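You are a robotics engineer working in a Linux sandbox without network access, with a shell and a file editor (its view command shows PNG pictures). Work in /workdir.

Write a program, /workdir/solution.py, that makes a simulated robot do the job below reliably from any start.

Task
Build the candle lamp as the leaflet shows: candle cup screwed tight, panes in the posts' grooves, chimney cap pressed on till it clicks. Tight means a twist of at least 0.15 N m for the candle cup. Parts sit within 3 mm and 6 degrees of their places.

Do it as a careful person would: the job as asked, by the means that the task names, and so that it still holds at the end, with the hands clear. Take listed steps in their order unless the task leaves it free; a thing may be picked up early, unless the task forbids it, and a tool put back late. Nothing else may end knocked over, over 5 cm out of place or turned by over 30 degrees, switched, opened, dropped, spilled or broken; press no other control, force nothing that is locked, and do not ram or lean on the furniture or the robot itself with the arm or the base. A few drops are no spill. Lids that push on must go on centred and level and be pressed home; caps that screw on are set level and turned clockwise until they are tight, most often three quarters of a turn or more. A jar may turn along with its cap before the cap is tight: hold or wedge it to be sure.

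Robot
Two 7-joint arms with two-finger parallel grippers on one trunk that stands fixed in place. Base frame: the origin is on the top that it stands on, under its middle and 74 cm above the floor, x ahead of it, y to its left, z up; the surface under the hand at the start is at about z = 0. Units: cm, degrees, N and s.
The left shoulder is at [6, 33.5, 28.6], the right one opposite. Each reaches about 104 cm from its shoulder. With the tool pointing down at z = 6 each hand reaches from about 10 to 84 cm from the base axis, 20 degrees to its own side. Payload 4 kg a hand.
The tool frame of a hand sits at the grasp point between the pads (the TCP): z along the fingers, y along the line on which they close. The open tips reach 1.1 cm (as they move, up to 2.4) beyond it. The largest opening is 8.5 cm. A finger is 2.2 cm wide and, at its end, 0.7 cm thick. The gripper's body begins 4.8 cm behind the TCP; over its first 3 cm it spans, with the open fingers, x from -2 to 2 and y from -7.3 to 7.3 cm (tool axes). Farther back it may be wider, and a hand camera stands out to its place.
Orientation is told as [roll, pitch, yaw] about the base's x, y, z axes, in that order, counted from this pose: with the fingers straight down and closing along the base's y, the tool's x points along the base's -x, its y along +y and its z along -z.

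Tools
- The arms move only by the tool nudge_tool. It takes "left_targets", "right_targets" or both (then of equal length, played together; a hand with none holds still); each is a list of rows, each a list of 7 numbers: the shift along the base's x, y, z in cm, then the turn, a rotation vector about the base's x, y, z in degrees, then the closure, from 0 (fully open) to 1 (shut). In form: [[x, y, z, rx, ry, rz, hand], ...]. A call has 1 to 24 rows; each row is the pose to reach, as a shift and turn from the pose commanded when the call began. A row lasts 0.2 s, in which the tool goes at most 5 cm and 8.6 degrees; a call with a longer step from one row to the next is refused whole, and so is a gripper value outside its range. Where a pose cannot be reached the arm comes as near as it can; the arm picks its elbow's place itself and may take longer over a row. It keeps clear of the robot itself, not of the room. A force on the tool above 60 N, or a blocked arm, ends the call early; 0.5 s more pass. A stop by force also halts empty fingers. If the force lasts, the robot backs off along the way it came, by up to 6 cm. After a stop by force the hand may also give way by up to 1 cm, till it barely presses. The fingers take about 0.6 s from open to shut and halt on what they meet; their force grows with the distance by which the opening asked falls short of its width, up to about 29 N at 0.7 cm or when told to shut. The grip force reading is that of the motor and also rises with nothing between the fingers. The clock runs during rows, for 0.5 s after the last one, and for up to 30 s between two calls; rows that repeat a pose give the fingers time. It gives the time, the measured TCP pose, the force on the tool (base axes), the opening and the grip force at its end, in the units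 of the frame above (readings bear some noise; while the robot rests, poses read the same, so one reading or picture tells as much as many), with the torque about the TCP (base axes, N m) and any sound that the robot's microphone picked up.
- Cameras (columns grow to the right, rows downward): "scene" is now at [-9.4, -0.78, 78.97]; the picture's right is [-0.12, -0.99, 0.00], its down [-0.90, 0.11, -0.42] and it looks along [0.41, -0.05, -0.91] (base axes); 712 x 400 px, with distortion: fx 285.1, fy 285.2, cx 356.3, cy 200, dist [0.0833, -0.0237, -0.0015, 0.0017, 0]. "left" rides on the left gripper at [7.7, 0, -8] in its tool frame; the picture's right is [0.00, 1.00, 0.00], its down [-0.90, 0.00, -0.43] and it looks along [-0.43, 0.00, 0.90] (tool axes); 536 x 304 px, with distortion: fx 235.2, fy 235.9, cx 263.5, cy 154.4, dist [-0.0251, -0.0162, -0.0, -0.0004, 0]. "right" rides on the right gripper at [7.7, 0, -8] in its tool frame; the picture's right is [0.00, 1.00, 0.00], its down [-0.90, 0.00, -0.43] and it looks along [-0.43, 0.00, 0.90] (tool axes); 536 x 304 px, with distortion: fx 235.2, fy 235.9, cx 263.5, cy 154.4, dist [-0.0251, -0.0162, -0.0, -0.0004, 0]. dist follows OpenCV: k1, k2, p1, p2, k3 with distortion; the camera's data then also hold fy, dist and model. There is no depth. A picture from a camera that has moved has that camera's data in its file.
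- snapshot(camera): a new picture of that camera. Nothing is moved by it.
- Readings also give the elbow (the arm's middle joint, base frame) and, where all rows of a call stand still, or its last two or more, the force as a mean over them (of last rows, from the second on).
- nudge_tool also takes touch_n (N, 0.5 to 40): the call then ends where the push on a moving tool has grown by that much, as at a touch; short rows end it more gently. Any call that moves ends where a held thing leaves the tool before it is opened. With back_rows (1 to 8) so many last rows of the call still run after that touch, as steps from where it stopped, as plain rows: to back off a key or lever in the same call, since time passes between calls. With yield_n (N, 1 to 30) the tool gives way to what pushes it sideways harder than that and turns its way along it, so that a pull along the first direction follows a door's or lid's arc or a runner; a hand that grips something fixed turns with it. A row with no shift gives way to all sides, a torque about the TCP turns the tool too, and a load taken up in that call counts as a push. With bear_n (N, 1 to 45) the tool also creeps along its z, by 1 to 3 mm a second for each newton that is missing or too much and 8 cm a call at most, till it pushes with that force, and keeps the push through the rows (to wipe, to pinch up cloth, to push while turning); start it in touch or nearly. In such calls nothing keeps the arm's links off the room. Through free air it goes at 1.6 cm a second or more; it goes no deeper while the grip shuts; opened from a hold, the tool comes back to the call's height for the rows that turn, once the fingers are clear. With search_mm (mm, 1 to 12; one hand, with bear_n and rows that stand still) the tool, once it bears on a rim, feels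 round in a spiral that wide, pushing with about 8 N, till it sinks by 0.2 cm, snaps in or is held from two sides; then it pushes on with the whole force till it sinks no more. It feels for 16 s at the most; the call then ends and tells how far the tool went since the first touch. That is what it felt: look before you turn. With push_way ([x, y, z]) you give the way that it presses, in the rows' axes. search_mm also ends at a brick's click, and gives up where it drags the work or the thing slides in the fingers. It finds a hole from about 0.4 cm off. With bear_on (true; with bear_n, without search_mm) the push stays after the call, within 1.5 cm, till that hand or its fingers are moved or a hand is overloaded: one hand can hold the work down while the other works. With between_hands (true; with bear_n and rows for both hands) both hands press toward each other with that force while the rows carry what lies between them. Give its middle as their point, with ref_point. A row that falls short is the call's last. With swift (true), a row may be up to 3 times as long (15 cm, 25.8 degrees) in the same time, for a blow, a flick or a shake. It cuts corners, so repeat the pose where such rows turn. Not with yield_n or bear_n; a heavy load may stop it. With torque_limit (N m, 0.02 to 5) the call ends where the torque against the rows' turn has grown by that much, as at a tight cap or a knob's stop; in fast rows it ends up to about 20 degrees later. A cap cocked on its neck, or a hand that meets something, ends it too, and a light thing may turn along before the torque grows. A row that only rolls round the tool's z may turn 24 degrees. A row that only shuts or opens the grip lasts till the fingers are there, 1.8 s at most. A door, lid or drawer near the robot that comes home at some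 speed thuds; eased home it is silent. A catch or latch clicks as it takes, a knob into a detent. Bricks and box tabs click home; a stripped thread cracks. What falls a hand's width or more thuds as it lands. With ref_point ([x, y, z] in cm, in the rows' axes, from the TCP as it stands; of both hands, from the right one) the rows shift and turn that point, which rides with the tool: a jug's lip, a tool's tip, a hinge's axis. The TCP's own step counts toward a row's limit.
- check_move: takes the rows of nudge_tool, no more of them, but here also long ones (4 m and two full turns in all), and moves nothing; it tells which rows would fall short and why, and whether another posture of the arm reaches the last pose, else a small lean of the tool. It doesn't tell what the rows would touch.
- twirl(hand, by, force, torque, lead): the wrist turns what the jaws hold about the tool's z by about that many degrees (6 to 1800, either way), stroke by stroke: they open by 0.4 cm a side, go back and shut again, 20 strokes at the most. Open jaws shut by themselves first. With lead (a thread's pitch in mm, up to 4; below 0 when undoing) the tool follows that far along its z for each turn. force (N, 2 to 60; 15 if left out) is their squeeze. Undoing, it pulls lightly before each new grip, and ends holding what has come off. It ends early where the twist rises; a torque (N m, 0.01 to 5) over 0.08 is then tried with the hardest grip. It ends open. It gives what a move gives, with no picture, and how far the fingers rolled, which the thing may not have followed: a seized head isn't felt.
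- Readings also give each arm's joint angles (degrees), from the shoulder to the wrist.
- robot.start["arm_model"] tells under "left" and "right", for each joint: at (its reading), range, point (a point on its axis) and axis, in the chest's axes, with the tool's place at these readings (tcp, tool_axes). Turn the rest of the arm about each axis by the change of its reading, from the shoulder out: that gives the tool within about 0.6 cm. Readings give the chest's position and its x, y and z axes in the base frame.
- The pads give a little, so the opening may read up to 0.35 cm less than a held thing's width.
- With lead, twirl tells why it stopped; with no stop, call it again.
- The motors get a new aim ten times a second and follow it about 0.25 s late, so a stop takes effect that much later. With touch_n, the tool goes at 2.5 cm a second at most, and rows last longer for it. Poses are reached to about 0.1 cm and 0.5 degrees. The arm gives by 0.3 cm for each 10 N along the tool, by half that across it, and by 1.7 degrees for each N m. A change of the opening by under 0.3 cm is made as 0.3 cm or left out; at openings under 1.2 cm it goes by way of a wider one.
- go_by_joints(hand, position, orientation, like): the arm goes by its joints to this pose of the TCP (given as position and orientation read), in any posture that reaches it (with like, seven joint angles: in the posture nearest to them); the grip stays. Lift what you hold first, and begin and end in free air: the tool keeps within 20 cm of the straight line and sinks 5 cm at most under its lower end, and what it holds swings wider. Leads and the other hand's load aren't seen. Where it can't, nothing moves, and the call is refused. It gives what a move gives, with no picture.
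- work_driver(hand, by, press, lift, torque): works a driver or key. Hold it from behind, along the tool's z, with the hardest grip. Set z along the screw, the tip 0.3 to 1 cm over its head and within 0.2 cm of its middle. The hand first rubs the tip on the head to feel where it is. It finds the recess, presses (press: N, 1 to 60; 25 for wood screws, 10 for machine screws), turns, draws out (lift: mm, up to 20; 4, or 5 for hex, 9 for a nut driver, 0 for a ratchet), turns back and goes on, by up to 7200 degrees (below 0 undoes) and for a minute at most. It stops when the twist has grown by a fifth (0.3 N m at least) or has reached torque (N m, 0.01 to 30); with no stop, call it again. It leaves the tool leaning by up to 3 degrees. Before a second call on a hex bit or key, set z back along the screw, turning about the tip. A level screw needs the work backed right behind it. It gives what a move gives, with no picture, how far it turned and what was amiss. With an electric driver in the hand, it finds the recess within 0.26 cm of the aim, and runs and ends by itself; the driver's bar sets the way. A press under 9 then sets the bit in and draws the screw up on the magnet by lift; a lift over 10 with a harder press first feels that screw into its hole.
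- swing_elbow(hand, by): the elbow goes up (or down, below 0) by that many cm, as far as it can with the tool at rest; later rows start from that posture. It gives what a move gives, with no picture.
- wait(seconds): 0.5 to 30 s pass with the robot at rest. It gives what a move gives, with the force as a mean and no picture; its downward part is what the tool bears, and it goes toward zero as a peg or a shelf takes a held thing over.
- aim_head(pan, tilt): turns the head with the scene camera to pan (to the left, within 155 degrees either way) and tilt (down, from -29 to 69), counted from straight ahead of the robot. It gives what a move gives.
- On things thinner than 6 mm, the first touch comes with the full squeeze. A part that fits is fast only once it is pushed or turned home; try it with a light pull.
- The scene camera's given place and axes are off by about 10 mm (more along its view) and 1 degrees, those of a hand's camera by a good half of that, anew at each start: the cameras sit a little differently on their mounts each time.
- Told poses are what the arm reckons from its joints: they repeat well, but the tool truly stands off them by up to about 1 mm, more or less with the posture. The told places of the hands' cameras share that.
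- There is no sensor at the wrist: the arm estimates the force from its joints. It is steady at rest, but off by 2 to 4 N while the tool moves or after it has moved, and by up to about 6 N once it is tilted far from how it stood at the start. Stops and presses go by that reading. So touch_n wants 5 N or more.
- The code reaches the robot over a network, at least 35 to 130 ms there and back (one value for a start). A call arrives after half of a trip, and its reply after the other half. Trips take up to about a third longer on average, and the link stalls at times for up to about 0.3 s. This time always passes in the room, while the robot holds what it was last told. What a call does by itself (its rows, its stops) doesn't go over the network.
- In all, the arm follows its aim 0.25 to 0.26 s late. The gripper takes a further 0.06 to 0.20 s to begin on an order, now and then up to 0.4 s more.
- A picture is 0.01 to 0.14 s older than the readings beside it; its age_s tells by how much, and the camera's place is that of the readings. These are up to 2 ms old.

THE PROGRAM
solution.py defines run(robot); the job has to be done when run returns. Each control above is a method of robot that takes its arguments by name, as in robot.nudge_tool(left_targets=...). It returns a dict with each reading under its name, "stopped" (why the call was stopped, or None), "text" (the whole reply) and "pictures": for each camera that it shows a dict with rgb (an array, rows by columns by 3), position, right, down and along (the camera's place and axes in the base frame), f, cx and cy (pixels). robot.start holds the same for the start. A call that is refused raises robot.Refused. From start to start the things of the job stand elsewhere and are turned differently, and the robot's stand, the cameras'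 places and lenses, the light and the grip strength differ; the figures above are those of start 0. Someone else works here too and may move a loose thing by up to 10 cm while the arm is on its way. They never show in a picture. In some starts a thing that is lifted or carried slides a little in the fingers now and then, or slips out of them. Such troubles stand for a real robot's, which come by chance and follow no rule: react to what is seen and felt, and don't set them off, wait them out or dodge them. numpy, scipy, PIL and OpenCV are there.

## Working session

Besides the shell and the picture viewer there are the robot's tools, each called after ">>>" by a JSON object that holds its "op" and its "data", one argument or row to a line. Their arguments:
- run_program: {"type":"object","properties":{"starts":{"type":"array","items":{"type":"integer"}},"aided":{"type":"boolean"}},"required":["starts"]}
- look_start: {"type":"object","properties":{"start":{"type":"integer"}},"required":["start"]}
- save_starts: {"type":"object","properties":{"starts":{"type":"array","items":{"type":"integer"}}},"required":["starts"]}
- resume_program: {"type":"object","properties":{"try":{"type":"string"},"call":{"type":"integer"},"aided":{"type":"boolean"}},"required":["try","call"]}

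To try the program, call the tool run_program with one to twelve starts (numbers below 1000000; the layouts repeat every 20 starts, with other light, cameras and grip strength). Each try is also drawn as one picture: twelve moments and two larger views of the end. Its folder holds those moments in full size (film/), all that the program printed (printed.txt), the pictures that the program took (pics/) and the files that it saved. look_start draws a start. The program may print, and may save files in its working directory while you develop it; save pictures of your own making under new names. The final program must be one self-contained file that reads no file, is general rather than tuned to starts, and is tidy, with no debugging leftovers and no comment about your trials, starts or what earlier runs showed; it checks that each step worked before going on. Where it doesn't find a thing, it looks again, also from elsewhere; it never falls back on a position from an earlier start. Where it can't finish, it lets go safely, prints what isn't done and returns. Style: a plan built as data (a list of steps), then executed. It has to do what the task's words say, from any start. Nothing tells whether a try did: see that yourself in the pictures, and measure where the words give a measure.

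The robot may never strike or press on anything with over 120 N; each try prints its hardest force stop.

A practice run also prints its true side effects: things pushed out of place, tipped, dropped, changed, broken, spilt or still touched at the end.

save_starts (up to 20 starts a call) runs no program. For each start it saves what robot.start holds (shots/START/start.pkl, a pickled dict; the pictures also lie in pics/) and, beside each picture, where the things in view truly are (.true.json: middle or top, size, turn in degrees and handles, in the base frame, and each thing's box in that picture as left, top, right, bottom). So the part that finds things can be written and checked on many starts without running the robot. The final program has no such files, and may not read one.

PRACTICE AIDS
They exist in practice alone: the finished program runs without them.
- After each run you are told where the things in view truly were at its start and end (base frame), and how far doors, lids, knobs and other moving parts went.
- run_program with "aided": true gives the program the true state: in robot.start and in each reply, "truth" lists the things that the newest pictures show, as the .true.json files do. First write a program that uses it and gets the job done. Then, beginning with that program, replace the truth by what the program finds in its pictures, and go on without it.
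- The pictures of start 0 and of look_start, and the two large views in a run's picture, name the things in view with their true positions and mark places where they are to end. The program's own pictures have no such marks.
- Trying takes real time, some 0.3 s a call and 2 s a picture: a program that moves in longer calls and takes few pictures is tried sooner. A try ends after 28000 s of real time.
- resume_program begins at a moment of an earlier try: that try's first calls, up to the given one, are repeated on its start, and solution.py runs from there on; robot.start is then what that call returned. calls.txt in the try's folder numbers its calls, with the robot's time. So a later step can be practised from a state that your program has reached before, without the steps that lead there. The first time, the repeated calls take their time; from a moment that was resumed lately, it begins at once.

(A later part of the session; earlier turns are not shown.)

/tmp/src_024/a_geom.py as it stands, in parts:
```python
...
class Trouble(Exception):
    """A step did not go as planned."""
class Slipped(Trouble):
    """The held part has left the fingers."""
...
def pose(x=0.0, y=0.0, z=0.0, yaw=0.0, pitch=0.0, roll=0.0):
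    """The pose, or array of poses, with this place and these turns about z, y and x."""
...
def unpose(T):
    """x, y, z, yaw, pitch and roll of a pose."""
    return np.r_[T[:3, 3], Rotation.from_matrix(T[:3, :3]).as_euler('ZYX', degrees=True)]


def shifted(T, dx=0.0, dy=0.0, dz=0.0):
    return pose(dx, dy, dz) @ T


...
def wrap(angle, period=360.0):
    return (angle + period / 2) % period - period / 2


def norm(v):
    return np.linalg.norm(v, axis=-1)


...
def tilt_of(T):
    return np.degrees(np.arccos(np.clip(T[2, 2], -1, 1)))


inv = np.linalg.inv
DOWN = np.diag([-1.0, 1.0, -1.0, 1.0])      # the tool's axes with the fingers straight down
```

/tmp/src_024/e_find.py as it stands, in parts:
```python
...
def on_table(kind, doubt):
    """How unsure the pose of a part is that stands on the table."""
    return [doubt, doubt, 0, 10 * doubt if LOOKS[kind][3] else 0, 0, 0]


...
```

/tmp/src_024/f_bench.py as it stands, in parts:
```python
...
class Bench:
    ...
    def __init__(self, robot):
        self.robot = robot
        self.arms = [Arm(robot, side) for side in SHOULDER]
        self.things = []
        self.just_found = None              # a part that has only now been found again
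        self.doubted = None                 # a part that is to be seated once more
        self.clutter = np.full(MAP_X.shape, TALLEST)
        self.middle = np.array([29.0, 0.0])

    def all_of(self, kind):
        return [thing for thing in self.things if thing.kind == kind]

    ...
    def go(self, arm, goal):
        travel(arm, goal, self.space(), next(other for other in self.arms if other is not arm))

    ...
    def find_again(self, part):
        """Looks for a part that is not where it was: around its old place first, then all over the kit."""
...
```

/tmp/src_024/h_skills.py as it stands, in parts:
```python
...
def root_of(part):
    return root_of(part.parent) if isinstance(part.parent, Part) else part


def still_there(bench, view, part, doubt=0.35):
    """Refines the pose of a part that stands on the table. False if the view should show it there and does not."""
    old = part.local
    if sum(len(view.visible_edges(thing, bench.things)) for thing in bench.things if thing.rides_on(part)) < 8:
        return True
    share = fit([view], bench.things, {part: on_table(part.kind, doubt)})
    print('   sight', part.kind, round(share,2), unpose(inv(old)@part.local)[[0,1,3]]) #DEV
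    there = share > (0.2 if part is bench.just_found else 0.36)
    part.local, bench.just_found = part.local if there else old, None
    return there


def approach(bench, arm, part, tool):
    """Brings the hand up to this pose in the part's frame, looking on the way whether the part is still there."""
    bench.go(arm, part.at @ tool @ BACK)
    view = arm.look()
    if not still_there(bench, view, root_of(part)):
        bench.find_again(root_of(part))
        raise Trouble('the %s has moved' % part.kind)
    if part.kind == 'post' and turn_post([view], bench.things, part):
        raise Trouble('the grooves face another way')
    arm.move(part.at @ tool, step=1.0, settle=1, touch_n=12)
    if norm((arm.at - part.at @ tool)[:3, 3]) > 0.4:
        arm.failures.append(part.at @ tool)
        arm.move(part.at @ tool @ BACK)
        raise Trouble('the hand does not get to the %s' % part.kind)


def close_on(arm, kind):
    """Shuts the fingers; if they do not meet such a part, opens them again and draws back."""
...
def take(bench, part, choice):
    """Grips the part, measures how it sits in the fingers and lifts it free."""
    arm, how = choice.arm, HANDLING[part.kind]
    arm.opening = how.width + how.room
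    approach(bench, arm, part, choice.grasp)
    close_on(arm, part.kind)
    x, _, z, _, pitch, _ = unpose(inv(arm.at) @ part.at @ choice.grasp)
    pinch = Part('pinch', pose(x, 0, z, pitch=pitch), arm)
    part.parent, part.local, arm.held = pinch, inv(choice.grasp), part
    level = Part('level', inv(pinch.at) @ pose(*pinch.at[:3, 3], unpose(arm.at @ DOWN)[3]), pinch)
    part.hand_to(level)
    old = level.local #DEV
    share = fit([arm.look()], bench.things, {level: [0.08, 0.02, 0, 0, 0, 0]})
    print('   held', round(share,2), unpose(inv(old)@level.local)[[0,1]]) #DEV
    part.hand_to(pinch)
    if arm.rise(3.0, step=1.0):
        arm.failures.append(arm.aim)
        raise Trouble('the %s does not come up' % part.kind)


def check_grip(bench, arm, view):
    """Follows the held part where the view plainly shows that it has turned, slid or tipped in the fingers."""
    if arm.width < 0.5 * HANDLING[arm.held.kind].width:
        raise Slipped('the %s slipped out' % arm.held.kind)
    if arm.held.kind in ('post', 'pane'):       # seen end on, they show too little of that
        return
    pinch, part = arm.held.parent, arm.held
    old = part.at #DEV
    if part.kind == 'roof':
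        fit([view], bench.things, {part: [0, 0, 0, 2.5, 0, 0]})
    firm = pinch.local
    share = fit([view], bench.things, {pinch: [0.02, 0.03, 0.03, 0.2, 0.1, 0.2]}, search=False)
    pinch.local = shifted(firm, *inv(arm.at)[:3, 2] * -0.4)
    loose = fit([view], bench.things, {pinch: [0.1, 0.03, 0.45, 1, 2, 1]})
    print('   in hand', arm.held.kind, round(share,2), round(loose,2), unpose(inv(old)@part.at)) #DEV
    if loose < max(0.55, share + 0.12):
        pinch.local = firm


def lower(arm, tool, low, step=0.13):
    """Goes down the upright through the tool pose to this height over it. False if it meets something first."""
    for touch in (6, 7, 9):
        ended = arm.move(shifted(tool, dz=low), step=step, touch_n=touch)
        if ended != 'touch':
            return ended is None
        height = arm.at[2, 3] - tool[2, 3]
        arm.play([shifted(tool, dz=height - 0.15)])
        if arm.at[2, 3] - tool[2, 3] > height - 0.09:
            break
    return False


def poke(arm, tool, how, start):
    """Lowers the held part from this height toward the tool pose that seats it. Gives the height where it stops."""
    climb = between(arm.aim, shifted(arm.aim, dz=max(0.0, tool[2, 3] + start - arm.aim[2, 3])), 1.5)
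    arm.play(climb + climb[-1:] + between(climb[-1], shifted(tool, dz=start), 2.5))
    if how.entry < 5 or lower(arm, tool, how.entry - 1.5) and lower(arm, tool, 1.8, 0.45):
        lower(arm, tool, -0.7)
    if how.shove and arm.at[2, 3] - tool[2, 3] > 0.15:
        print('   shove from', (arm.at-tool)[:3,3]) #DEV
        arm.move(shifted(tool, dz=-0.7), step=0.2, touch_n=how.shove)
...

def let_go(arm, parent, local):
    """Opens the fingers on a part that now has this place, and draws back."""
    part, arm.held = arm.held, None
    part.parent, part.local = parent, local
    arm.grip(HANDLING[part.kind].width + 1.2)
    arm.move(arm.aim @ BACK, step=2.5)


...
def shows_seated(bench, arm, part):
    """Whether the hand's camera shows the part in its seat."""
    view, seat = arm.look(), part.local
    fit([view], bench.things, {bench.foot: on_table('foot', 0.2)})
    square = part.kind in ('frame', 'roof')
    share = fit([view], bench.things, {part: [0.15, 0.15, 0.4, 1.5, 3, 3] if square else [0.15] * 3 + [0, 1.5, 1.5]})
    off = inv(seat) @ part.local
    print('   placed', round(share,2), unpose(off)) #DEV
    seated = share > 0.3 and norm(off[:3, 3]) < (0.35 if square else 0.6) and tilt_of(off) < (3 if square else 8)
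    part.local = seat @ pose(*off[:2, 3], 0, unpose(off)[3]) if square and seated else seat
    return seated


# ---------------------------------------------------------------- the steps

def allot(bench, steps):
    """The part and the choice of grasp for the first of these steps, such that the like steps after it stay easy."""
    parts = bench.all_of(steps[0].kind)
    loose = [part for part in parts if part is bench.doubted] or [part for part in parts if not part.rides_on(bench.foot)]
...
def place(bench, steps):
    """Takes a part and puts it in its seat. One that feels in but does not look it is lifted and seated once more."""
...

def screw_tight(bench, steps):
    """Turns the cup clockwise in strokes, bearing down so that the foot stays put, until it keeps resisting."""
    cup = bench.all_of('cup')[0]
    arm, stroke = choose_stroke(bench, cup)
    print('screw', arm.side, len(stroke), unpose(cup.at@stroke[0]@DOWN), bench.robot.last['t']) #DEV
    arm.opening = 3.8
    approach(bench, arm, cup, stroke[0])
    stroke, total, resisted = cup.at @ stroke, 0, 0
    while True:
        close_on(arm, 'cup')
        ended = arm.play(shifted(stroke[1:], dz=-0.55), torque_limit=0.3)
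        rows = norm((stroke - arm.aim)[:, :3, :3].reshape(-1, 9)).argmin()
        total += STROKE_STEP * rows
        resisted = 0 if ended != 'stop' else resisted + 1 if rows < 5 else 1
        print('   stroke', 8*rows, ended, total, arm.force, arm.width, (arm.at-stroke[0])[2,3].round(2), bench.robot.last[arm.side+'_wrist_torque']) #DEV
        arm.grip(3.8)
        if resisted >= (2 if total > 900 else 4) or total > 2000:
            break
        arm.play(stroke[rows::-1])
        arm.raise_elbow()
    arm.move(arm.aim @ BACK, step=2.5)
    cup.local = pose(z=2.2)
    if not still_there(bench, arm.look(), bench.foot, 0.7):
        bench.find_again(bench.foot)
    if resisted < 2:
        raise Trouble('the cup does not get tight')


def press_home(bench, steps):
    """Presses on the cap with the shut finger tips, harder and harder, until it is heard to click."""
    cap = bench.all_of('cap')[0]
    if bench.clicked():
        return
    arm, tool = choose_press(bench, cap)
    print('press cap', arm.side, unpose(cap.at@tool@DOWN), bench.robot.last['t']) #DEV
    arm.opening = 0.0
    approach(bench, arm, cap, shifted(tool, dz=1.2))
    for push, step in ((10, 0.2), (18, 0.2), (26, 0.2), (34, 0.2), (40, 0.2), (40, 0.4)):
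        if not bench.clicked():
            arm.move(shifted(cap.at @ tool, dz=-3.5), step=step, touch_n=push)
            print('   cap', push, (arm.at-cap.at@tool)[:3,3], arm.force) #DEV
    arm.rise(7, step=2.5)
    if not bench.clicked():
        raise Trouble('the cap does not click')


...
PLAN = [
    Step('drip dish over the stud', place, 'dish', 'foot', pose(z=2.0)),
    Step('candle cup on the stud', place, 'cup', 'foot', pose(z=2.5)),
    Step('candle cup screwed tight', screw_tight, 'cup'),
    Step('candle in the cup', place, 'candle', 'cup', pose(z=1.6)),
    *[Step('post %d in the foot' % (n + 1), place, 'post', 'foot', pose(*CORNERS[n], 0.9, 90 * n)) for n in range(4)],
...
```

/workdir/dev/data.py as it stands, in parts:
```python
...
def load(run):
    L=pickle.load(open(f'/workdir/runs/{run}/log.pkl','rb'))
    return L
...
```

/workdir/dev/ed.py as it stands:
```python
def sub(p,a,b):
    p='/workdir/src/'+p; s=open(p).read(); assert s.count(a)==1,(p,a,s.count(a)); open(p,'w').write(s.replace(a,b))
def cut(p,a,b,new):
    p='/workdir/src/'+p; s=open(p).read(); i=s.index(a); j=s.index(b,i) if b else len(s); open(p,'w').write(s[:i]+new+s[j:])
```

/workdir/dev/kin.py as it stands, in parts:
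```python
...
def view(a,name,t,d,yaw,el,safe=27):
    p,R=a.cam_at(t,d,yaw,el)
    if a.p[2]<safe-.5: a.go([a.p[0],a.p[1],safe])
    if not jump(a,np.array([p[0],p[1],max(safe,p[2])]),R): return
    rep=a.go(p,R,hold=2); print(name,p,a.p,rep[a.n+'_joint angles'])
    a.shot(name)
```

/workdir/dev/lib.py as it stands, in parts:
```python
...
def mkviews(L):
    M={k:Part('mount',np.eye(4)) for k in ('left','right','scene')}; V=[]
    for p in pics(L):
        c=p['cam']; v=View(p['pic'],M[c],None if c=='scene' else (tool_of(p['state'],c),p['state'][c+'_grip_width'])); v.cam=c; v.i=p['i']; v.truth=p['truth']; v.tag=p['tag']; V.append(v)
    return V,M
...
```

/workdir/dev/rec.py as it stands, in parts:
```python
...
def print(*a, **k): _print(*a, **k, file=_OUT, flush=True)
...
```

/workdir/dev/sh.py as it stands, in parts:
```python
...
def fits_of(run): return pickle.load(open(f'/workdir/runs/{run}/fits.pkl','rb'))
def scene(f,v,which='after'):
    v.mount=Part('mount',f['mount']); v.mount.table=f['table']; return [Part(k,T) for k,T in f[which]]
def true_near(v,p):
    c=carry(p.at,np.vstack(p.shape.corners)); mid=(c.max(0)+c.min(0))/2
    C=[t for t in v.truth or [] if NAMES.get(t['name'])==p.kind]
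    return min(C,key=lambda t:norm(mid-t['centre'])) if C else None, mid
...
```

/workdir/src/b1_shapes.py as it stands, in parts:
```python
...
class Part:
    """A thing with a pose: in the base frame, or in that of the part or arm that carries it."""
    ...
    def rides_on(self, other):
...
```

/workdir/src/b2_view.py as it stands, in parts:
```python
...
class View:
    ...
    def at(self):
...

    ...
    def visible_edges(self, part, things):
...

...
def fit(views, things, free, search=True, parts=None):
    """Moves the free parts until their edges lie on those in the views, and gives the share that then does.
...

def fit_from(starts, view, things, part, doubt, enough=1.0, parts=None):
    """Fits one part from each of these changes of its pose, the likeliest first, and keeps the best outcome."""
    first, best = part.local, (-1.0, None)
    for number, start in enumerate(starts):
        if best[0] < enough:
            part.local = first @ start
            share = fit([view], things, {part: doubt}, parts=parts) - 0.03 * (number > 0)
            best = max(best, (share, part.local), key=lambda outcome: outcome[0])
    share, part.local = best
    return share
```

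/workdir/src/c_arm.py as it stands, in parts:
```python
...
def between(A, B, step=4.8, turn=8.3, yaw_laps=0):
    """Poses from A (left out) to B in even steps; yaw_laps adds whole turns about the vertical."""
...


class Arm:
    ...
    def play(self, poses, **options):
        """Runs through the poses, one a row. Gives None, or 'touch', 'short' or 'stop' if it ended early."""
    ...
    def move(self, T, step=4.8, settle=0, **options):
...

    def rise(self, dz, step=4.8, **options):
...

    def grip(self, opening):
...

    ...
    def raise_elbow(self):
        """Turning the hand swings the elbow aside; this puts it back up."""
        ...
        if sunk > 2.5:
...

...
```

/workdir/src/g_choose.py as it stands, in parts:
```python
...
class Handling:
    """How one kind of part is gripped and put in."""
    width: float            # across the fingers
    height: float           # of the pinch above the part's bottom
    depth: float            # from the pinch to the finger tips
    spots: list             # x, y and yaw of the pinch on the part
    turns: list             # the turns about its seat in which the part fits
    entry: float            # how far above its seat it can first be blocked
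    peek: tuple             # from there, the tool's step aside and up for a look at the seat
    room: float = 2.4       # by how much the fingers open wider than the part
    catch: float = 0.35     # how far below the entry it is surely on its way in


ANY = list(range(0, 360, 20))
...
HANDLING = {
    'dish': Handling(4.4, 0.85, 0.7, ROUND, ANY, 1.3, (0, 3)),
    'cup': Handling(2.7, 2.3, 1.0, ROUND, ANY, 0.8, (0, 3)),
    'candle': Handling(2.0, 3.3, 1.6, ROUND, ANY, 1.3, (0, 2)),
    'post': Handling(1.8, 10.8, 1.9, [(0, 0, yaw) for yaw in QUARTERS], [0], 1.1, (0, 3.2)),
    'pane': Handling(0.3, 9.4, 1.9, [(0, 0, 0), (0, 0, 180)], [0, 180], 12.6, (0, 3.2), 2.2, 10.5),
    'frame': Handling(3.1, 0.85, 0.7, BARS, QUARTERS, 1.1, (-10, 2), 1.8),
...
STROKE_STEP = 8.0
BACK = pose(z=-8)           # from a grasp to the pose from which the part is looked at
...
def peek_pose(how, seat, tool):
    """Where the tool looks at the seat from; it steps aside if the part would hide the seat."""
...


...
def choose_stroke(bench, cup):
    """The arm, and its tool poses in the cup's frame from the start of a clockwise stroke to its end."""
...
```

```bash
cd /workdir/dev && cat > ln.py <<'EOF'
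from sh import *
import glob
def lean_of(view,P,post):
    upright=post.local; ends=Part('post ends',np.eye(4),post)
    n=len(view.visible_edges(ends,P))
    if n<40: return n,None,None,None
    s0=fit([view],P,{post:[.03,.03,0,.5,.5,.5]},parts=[ends]); l0=tilt_of(post.at); post.local=upright
    s1=fit_from(pose(pitch=[-3,-6,0,0,-3,0,0],roll=[0,0,3,6,3,-3,-6]),view,P,post,[.03,.03,0,.5,1,1],parts=[ends]); l1=tilt_of(post.at); post.local=upright
    return n,round(s0,2),round(s1,2),round(l1,1)
for run in sys.argv[1:]:
    L=load(run); V,M=mkviews(L); V={v.i:v for v in V}; F=[f for f in fits_of(run) if 'pane' in f['tag']]
    for call in sorted({f['call'] for f in F}):
        G=[f for f in F if f['call']==call]; v=V[call]
        if G[0]['free']!=['foot'] or v.hand[0][2,3]>21: continue
        P=scene(G[0],v); o=f"{run[-2:]} {call} z{v.hand[0][2,3]:.0f} s{G[0]['share']:.2f}"
        for p in P:
            if p.kind=='post':
                t,_=true_near(v,p); r=lean_of(v,P,p)
                if r[1] is not None: o+=f" | {t and t['tilt']}: {r[0]} {r[1]} {r[2]} {r[3]}"
        print(o,flush=True)
EOF
(OMP_NUM_THREADS=1 python3 ln.py 024_start29 024_start32 024_start36 024_start37 > /tmp/qa.txt 2>&1 &); OMP_NUM_THREADS=1 python3 ln.py 024_start30 022_start13 022_start19 | awk 'NR<12 || !/^30/'; sleep 8; cat /tmp/qa.txt
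```

```text
30 228 z13 s0.61 | 0: 40 0.71 0.7 1.4 | 0: 121 0.63 0.63 0.3 | 7: 120 0.28 0.37 6.0
30 231 z21 s0.66 | 5: 117 0.56 0.66 5.7 | 0: 148 0.64 0.62 0.5 | 0: 152 0.64 0.64 0.4 | 5: 104 0.4 0.64 5.3
30 249 z12 s0.40 | 4: 109 0.41 0.69 4.8 | 0: 57 0.63 0.61 1.0 | 7: 128 0.28 0.44 7.8
30 260 z12 s0.33 | 4: 85 0.5 0.47 1.5 | 0: 45 0.59 0.56 1.6 | 9: 121 0.22 0.22 2.7
30 280 z13 s0.46 | 3: 129 0.3 0.59 3.9 | 0: 57 0.7 0.7 1.3 | 27: 121 0.24 0.22 5.7
30 283 z21 s0.56 | 1: 135 0.54 0.51 1.0 | 0: 148 0.6 0.57 0.3 | 0: 121 0.64 0.61 0.4 | 1: 108 0.2 0.32 6.9
30 307 z12 s0.31 | 0: 115 0.5 0.49 0.3 | 0: 82 0.13 0.18 3.5
30 323 z12 s0.28 | 0: 116 0.5 0.45 0.1 | 0: 81 0.12 0.16 4.4
30 333 z12 s0.24 | 0: 116 0.46 0.46 0.4 | 0: 82 0.09 0.15 8.3
30 345 z12 s0.25 | 0: 116 0.49 0.3 1.6 | 0: 82 0.07 0.16 8.7
30 355 z12 s0.28 | 0: 116 0.48 0.48 0.2 | 0: 82 0.07 0.14 8.0
13 249 z12 s0.67 | 0: 148 0.58 0.55 0.1 | 0: 47 0.75 0.76 2.5 | 0: 119 0.52 0.49 0.2
13 252 z20 s0.70 | 0: 153 0.66 0.66 0.1 | 0: 148 0.65 0.62 0.2 | 0: 98 0.63 0.63 0.1 | 0: 106 0.58 0.58 0.2
13 267 z12 s0.67 | 0: 130 0.6 0.6 0.3 | 0: 119 0.61 0.34 1.9
13 270 z20 s0.68 | 0: 102 0.66 0.63 0.2 | 0: 133 0.65 0.52 6.0 | 0: 136 0.62 0.62 0.3 | 0: 109 0.39 0.38 0.4
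13 285 z12 s0.56 | 0: 119 0.55 0.55 0.5 | 0: 130 0.53 0.53 0.3
13 288 z20 s0.62 | 0: 107 0.63 0.41 6.3 | 0: 98 0.72 0.69 0.1 | 0: 116 0.66 0.65 0.2 | 0: 136 0.66 0.66 0.1
13 307 z12 s0.55 | 0: 130 0.51 0.52 0.2 | 0: 118 0.6 0.3 1.8
13 310 z20 s0.59 | 0: 136 0.57 0.3 3.5 | 0: 107 0.62 0.6 0.2 | 0: 102 0.74 0.71 0.2 | 0: 108 0.5 0.46 5.5
19 267 z12 s0.62 | 0: 114 0.5 0.35 1.6 | 0: 122 0.56 0.56 0.1
19 270 z20 s0.64 | 0: 103 0.72 0.71 0.0 | 0: 102 0.44 0.44 0.2 | 0: 152 0.61 0.58 0.2 | 0: 138 0.64 0.61 0.3
19 285 z12 s0.53 | 0: 129 0.55 0.55 0.3 | 0: 116 0.55 0.53 0.4
19 288 z20 s0.60 | 0: 135 0.54 0.55 0.2 | 0: 103 0.51 0.26 5.1 | 0: 106 0.63 0.63 0.3 | 0: 146 0.6 0.57 0.4
19 303 z12 s0.51 | 0: 129 0.47 0.47 0.3 | 0: 116 0.46 0.22 1.6
19 306 z20 s0.56 | 0: 129 0.69 0.68 0.4 | 0: 135 0.5 0.5 0.3 | 0: 101 0.53 0.53 0.2 | 0: 104 0.71 0.71 0.1
19 322 z12 s0.59 | 0: 71 0.65 0.63 0.1 | 0: 72 0.52 0.5 0.7
19 325 z19 s0.53 | 0: 95 0.68 0.66 0.3 | 0: 116 0.58 0.55 0.1 | 0: 116 0.6 0.57 0.3 | 0: 105 0.7 0.67 0.2
29 235 z12 s0.65 | 0: 119 0.41 0.38 0.0 | 0: 83 0.64 0.64 0.1 | 0: 41 0.7 0.71 2.3
29 238 z20 s0.60 | 0: 117 0.61 0.61 0.2 | 0: 120 0.39 0.36 0.4 | 0: 147 0.52 0.52 0.3 | 0: 148 0.59 0.56 0.6
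29 258 z12 s0.64 | 0: 96 0.59 0.56 0.3 | 0: 116 0.47 0.44 0.2 | 0: 44 0.74 0.73 1.2
29 261 z20 s0.69 | 0: 135 0.52 0.52 0.3 | 0: 103 0.52 0.36 7.9 | 0: 104 0.65 0.62 0.2 | 0: 148 0.69 0.69 0.5
29 276 z12 s0.55 | 0: 84 0.65 0.62 0.4 | 0: 119 0.54 0.5 0.2
29 279 z20 s0.59 | 0: 129 0.67 0.67 0.2 | 0: 135 0.59 0.6 0.3 | 0: 107 0.62 0.42 8.0 | 0: 117 0.61 0.59 0.2
29 309 z12 s0.52 | 0: 119 0.52 0.49 0.5 | 0: 72 0.61 0.61 0.1
29 312 z20 s0.59 | 0: 107 0.52 0.52 0.5 | 0: 135 0.54 0.51 0.4 | 0: 108 0.57 0.54 0.4 | 0: 104 0.68 0.68 0.3
32 649 z12 s0.71 | 0: 119 0.54 0.5 0.1 | 0: 134 0.53 0.53 0.1 | 0: 50 0.69 0.71 1.9
32 652 z20 s0.70 | 0: 90 0.75 0.75 0.1 | 0: 120 0.57 0.54 0.4 | 0: 147 0.51 0.51 0.3 | 0: 149 0.68 0.68 0.7
32 668 z12 s0.62 | 0: 121 0.59 0.59 0.2 | 0: 125 0.57 0.54 0.1 | 0: 47 0.73 0.75 2.1
32 671 z20 s0.64 | 0: 136 0.55 0.54 0.1 | 0: 116 0.48 0.37 4.9 | 0: 102 0.63 0.63 0.2 | 0: 148 0.63 0.63 0.2
32 686 z12 s0.50 | 0: 124 0.55 0.55 0.3 | 0: 125 0.51 0.27 3.3
32 689 z20 s0.57 | 0: 129 0.65 0.65 0.5 | 0: 136 0.52 0.49 0.1 | 0: 114 0.64 0.37 7.8 | 0: 103 0.51 0.51 0.3
32 704 z12 s0.49 | 0: 125 0.56 0.56 0.2 | 0: 73 0.44 0.43 0.3
32 707 z20 s0.53 | 0: 115 0.54 0.55 8.1 | 0: 135 0.55 0.52 0.3 | 0: 108 0.44 0.41 0.2 | 0: 102 0.63 0.63 0.3
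36 226 z12 s0.62 | 0: 115 0.54 0.34 4.3 | 0: 140 0.62 0.59 0.1
36 229 z20 s0.63 | 0: 103 0.49 0.46 0.2 | 0: 115 0.61 0.58 0.4 | 0: 152 0.59 0.59 0.2 | 0: 136 0.6 0.47 3.9
36 244 z12 s0.64 | 0: 121 0.58 0.58 0.3 | 0: 114 0.44 0.29 4.3
36 247 z20 s0.63 | 0: 135 0.57 0.57 0.3 | 0: 101 0.39 0.33 7.1 | 0: 136 0.65 0.61 0.5 | 0: 103 0.58 0.55 0.2
36 262 z12 s0.48 | 0: 121 0.53 0.53 0.2 | 0: 116 0.49 0.34 1.8
36 265 z20 s0.60 | 0: 113 0.68 0.52 1.8 | 0: 135 0.5 0.5 0.1 | 0: 102 0.61 0.58 0.0 | 0: 103 0.61 0.37 1.9
36 280 z12 s0.44 | 1: 116 0.49 0.46 0.7 | 0: 127 0.42 0.39 0.3
36 283 z20 s0.52 | 0: 105 0.5 0.5 0.3 | 0: 136 0.47 0.29 4.3 | 0: 117 0.61 0.49 7.2 | 0: 92 0.51 0.48 0.4
37 203 z12 s0.62 | 0: 113 0.45 0.29 2.2 | 0: 135 0.59 0.56 0.1 | 0: 45 0.62 0.62 2.4
37 206 z20 s0.63 | 0: 109 0.64 0.33 5.0 | 0: 105 0.64 0.61 0.2 | 0: 152 0.56 0.53 0.5 | 0: 148 0.56 0.42 2.1
37 221 z12 s0.65 | 0: 94 0.69 0.66 0.1 | 0: 115 0.56 0.27 2.1 | 0: 42 0.72 0.73 2.6
37 224 z20 s0.65 | 0: 135 0.61 0.6 0.1 | 0: 111 0.54 0.36 5.0 | 0: 148 0.61 0.61 0.5 | 0: 108 0.68 0.68 0.5
37 239 z12 s0.51 | 0: 93 0.6 0.6 0.2 | 0: 122 0.48 0.27 3.5
37 242 z20 s0.59 | 0: 129 0.57 0.57 0.7 | 0: 135 0.55 0.55 0.3 | 0: 101 0.66 0.63 0.2 | 0: 102 0.64 0.33 4.2
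37 257 z12 s0.42 | 0: 115 0.49 0.4 2.2 | 0: 59 0.56 0.53 3.3
37 260 z20 s0.48 | 0: 102 0.47 0.4 7.0 | 0: 135 0.43 0.4 0.5 | 0: 98 0.72 0.72 0.4 | 0: 108 0.58 0.55 0.5
```

```bash
cd /workdir/dev && python3 - <<'EOF'
from ed import *
sub('b2_view.py',"def fit_from(starts, view, things, part, doubt, enough=1.0, parts=None):","def fit_from(starts, view, things, part, doubt, lead=0.03, enough=1.0, parts=None):")
sub('b2_view.py','''the likeliest first, and keeps the best outcome."""''','''and keeps the best outcome; the first has a lead."""''')
sub('b2_view.py',"- 0.03 * (number > 0)","- lead * (number > 0)")
sub('g_choose.py',"""on its way in
""","""on its way in
    scatter: tuple = (0.13, 0.08)       # how far the aim at the seat may be off, along and across the fingers
""")
sub('g_choose.py',"2.2, 10.5),","2.2, 10.5, (0.08, 0.07)),")
sub('f_bench.py',"""        self.clutter = np.full""","""        self.wound = 0.0                    # how far the cup has been turned on its stud
        self.clutter = np.full""")
cut('h_skills.py',"def still_there(","def approach(",'''def still_there(bench, view, part, least=0.36):
    """Refines the pose of a part that stands on the table. False if the view should show it there and does not."""
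    old = part.local
    if sum(len(view.visible_edges(thing, bench.things)) for thing in bench.things if thing.rides_on(part)) < 8:
        return True
    turns = [0, -11, 11, -22, 22, -33, 33, 45] if part is bench.foot and least > 0.3 else [0]
    share = fit_from(pose(yaw=turns), view, bench.things, part, on_table(part.kind, 0.35), enough=0.58)
    print('   sight', part.kind, round(share,2), unpose(inv(old)@part.local)[[0,1,3]]) #DEV
    there = share > (0.2 if part is bench.just_found else least)
    part.local, bench.just_found = part.local if there else old, None
    return there


''')
cut('h_skills.py',"    x, _, z, _, pitch, _ = unpose(inv(arm.at)","    if arm.rise(3.0","""    x, _, z, _, pitch, _ = unpose(inv(arm.at) @ part.at @ choice.grasp)
    gripped = arm.at @ pose(x, 0, z, pitch=pitch)
    pinch = Part('pinch', inv(arm.at) @ pose(*gripped[:3, 3], unpose(arm.at @ DOWN)[3]), arm)
    part.parent, part.local, arm.held = pinch, inv(pinch.at) @ gripped @ inv(choice.grasp), part
    if part.kind not in ('candle', 'post', 'pane'):     # those are seen end on
        old = pinch.local #DEV
        share = fit([arm.look()], bench.things, {pinch: [0.08, 0.02, 0, 0, 0, 0]})
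        print('   held', round(share,2), unpose(inv(old)@pinch.local)[[0,1]]) #DEV
""")
cut('h_skills.py',"def check_grip(","def let_go(",'''def check_grip(bench, arm, view):
    """Follows the held part where the view shows that it has turned, slid or tipped in the fingers."""
    part, pinch = arm.held, arm.held.parent
    if arm.width < 0.5 * HANDLING[part.kind].width:
        raise Slipped('the %s slipped out' % part.kind)
    old = part.at; share = loose = 0 #DEV
    if part.kind == 'post':
        share = ( #DEV
        fit_from(pose(z=[0, -0.7, 0.7, -1.4, 1.4, -2.1, -2.8]), view, bench.things, pinch, [0, 0.03, 0.25, 0, 1, 0],
                 parts=[Part('post ends', np.eye(4), part)])
        ) #DEV
    elif part.kind == 'pane':
        share = ( #DEV
        fit([view], bench.things, {pinch: [0, 0.05, 0, 0, 0, 0.3]})
        ) #DEV
    else:
        if part.kind == 'roof':
            fit([view], bench.things, {part: [0, 0, 0, 2.5, 0, 0]})
        firm = pinch.local
        share = fit([view], bench.things, {pinch: [0.02, 0.03, 0.03, 0.2, 0.1, 0.2]}, search=False)
        pinch.local = firm @ pose(z=-0.4)
        loose = fit([view], bench.things, {pinch: [0.1, 0.03, 0.45, 1, 2, 1]})
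        if loose < max(0.55, share + 0.12):
            pinch.local = firm
    print('   in hand', part.kind, round(share,2), round(loose,2), (part.at-old)[:3,3], tilt_of(inv(old)@part.at).round(1)) #DEV


def posts_upright(bench, view):
    """False if the view shows a post on the foot leaning, as it does when a pane has missed its groove."""
    for post in bench.all_of('post'):
        ends = Part('post ends', post.at)
        if post.parent is bench.foot and len(view.visible_edges(ends, bench.things)) > 60:
            fit_from(pose(pitch=[0, -3, -6, -3, 0, 0], roll=[0, 0, 0, 3, 3, 6]), view, bench.things, ends,
                     [0.03, 0.03, 0, 0.5, 0.7, 0.7], lead=0.08)
            if tilt_of(ends.at) > 2.8:
                print('   leaning post', unpose(inv(post.at) @ ends.at)) #DEV
                return False
    return True


def lower(arm, tool, low, step=0.13, touches=(6, 7, 9)):
    """Goes down the upright through the tool pose to this height over it. False if it meets something first.

    A touch may be a mere error of the force reading, so each is tried with one more small step.
    """
    for touch in touches:
        ended = arm.move(shifted(tool, dz=low), step=step, touch_n=touch)
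        if ended != 'touch' or len(touches) == 1:
            return ended is None
        height = arm.at[2, 3] - tool[2, 3]
        arm.play([shifted(tool, dz=height - 0.15)])
        if arm.at[2, 3] - tool[2, 3] > height - 0.09:
            break
    return False


def poke(arm, tool, how, start):
    """Lowers the held part from this height toward the tool pose that seats it. Gives the height where it stops."""
    climb = between(arm.aim, shifted(arm.aim, dz=max(0.0, tool[2, 3] + start - arm.aim[2, 3])), 1.5)
    arm.play(climb + climb[-1:] + between(climb[-1], shifted(tool, dz=start), 2.5))
    if how.entry < 5 or lower(arm, tool, how.entry - 1.7, touches=[6]) and lower(arm, tool, 1.8, 0.45):
        lower(arm, tool, -0.7)
    print('   poke', (arm.at-tool)[:3,3], arm.force) #DEV
    return arm.at[2, 3] - tool[2, 3]


def likeliest_spot(misses, axes):
    """Where the seat most likely is, given the x, y and height at which pokes were blocked.

    axes turns a spot into multiples of the expected scatter. A seat may have a lead-in, on which a poke that
    nearly meets it ends a little lower.
    """
    spots = np.stack(np.meshgrid(*[np.linspace(-0.5, 0.5, 51)] * 2), -1).reshape(-1, 2)
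    chance = (1 + norm(spots @ axes) ** 2) ** -2
    if misses:
        misses = np.array(misses)
        gaps = norm(spots[:, None] - misses[:, :2])
        rims = misses[:, 2] + np.array([0, 0.11])[:, None, None] * np.clip((0.18 - gaps) / 0.09, 0, 1)
        uneven = rims - np.median(rims, -1, keepdims=True)
        chance *= (1 - 0.8 * np.exp(-(gaps / 0.07) ** 4)).prod(-1)
        chance *= (0.1 + np.exp(-(uneven / 0.04) ** 2)).prod(-1).sum(0)
    return spots[cv2.GaussianBlur(chance.reshape(51, 51), (0, 0), 2.5).argmax()]


def feel_in(arm, tool, how, misses):
    """Pokes at, and then around, the tool pose that should seat the held part; yields whether it is down.

    The part may have slid down in the fingers, so a poke is in if it ends clearly deeper than the seat's rim
    should be, or than another poke has ended.
    """
    bottom, axes = (inv(arm.at) @ arm.held.at)[:, 3], arm.held.parent.at[:2, :2] / how.scatter
    rim, start, aims, lags = how.entry, how.entry + 1.9, {}, [np.zeros(2)]
    while True:
        if aims and min(aims) < rim - how.catch:
            aim, start = aims.pop(min(aims)), rim + 0.5
        else:
            aim = likeliest_spot(misses, axes) - np.mean(lags, 0)
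        height = poke(arm, shifted(tool, *aim), how, start)
        got = ((arm.at - tool) @ bottom)[:2]
        print('     aim', aim, 'got', got) #DEV
        misses.append([*got, height])
        down = -0.55 < height < rim - how.catch
        if down and height > rim - how.entry + 0.15 and arm.held.kind != 'pane':
            arm.rise(-0.5 - height, step=0.2, touch_n=11)
            print('   push', (arm.at-tool)[:3,3], arm.force) #DEV
        yield down
        lags.append(got - aim)
        aims[height], rim = aim, max(rim, height)
        start = rim + min(how.entry, 1.2) + 0.2


def looks_down(bench, arm, base, seat):
    """Whether the picture agrees that the held part is in this seat on a base that has stayed in its place."""
    part, view, before = arm.held, arm.look(), base.local
    if not still_there(bench, view, base, 0.28) or norm((base.at - before)[:2, 3]) > 0.5:
        return False
    base.local = before
    if part.kind == 'post':
        check_grip(bench, arm, view)
        print('   above seat', (part.at - base.at @ seat)[:3, 3]) #DEV
        return (part.at - base.at @ seat)[2, 3] < 0.55
    return part.kind != 'pane' or base is not bench.foot or posts_upright(bench, view)


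def put(bench, arm, base, seat, how):
    """Carries the held part over this seat on the base and feels it in, looking again after every few pokes."""
    part, root, aimed, pokes, misses = arm.held, root_of(base), None, None, []

    def tool():
        return base.at @ seat @ inv(inv(arm.at) @ part.at)

    for look in range(7):
        bench.go(arm, peek_pose(how, base.at @ seat, tool()))
        view = arm.look()
        if not still_there(bench, view, root):
            bench.find_again(root)
            misses.clear()
            continue
        check_grip(bench, arm, view)
        if look == 4 or aimed is not None and norm((tool() - aimed)[:2, 3]) > 0.25:
            aimed, misses = None, []
        if aimed is None or abs((tool() - aimed)[2, 3]) > 0.25:
            aimed = tool()
            pokes = feel_in(arm, aimed, how, misses)
        if any(islice(pokes, 4)) and (base is not root or looks_down(bench, arm, base, seat)):
            return
        arm.rise(tool()[2, 3] + how.entry + 2.5 - arm.aim[2, 3], step=1.5)
    arm.failures.append(tool())
    raise Trouble('the %s does not go in' % part.kind)


''')
sub('h_skills.py',"""    part.local = seat @ pose(*off[:2, 3], 0, unpose(off)[3]) if square and seated else seat
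    return seated""","""    part.local = seat @ pose(*off[:2, 3], 0, unpose(off)[3]) if square and seated else seat
    return seated and (part.kind != 'pane' or posts_upright(bench, view))""")
cut('h_skills.py',"def screw_tight(","def press_home(",'''def wind(bench, arm, stroke):
    """One quick stroke down the free part of the thread, bearing on the cup so that the foot stays put."""
    stroke = stroke[:2 + int((FREE_THREAD - bench.wound) / STROKE_STEP)]
    arm.play(shifted(stroke[1:], dz=-0.3), torque_limit=0.5)
    bench.wound += STROKE_STEP * max(1, row_reached(arm, stroke))
    return False


def tighten(bench, arm, stroke):
    """One slow stroke, bearing down harder and harder. True if it ends with the cup tight.

    The cup is tight when the wrist feels a twist well over what is asked, or when it holds against all that the
    grip can give: its facets then force the fingers apart.
    """
    narrowest, twist = arm.width, arm.twist
    for row, tool in enumerate(stroke[1:10]):
        arm.play([shifted(tool, dz=-0.3 - 0.06 * row)])
        print('     ', row, arm.width, round(arm.twist - twist, 2), arm.force, (arm.at-tool)[2,3].round(2)) #DEV
        narrowest = min(narrowest, arm.width)
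        if arm.width - narrowest > 0.055 or arm.twist - twist > 0.4:
            return True
    return False


def row_reached(arm, stroke):
    return norm((stroke - arm.aim)[:, :3, :3].reshape(-1, 9)).argmin()


def screw_tight(bench, steps):
    """Turns the cup clockwise in strokes until two in a row find it tight."""
    cup = bench.all_of('cup')[0]
    arm, stroke = choose_stroke(bench, cup)
    print('screw', arm.side, len(stroke), unpose(cup.at@stroke[0]@DOWN), bench.robot.last['t']) #DEV
    arm.opening = 3.8
    approach(bench, arm, cup, stroke[0])
    stroke, tight = cup.at @ stroke, []
    while tight[-2:] != [True, True] and len(tight) < FREE_THREAD / STROKE_STEP / len(stroke) + 14:
        if tight:
            arm.play(stroke[row_reached(arm, stroke)::-1])
            arm.raise_elbow()
        close_on(arm, 'cup')
        tight.append((wind if bench.wound < FREE_THREAD else tighten)(bench, arm, stroke))
        print('   stroke', bench.wound, tight[-1], arm.force, arm.width, (arm.at-stroke[0])[2,3].round(2)) #DEV
        arm.grip(3.8)
        if bench.robot.truth: arm.look(); d = {t['name']: t['yaw'] for t in bench.robot.truth}; print('   rel', d.get('lamp foot'), wrap(d.get('lamp foot', 0) - d.get('candle cup', 0))) #DEV
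    arm.move(arm.aim @ BACK, step=2.5)
    cup.local = pose(z=2.2)
    if not still_there(bench, arm.look(), bench.foot):
        bench.find_again(bench.foot)
    if tight[-2:] != [True, True]:
        raise Trouble('the cup does not get tight')


''')
sub('h_skills.py',"# ---------------------------------------------------------------- the steps\n","# ---------------------------------------------------------------- the steps\n\nFREE_THREAD = 1030.0        # the cup runs freely for nearly three turns\n\n")
EOF
cd .. && cat > dev/u4.py <<'EOF'
PLAN[3:]=[]
EOF
./build.sh u4.py
```

```text
(no output)
```

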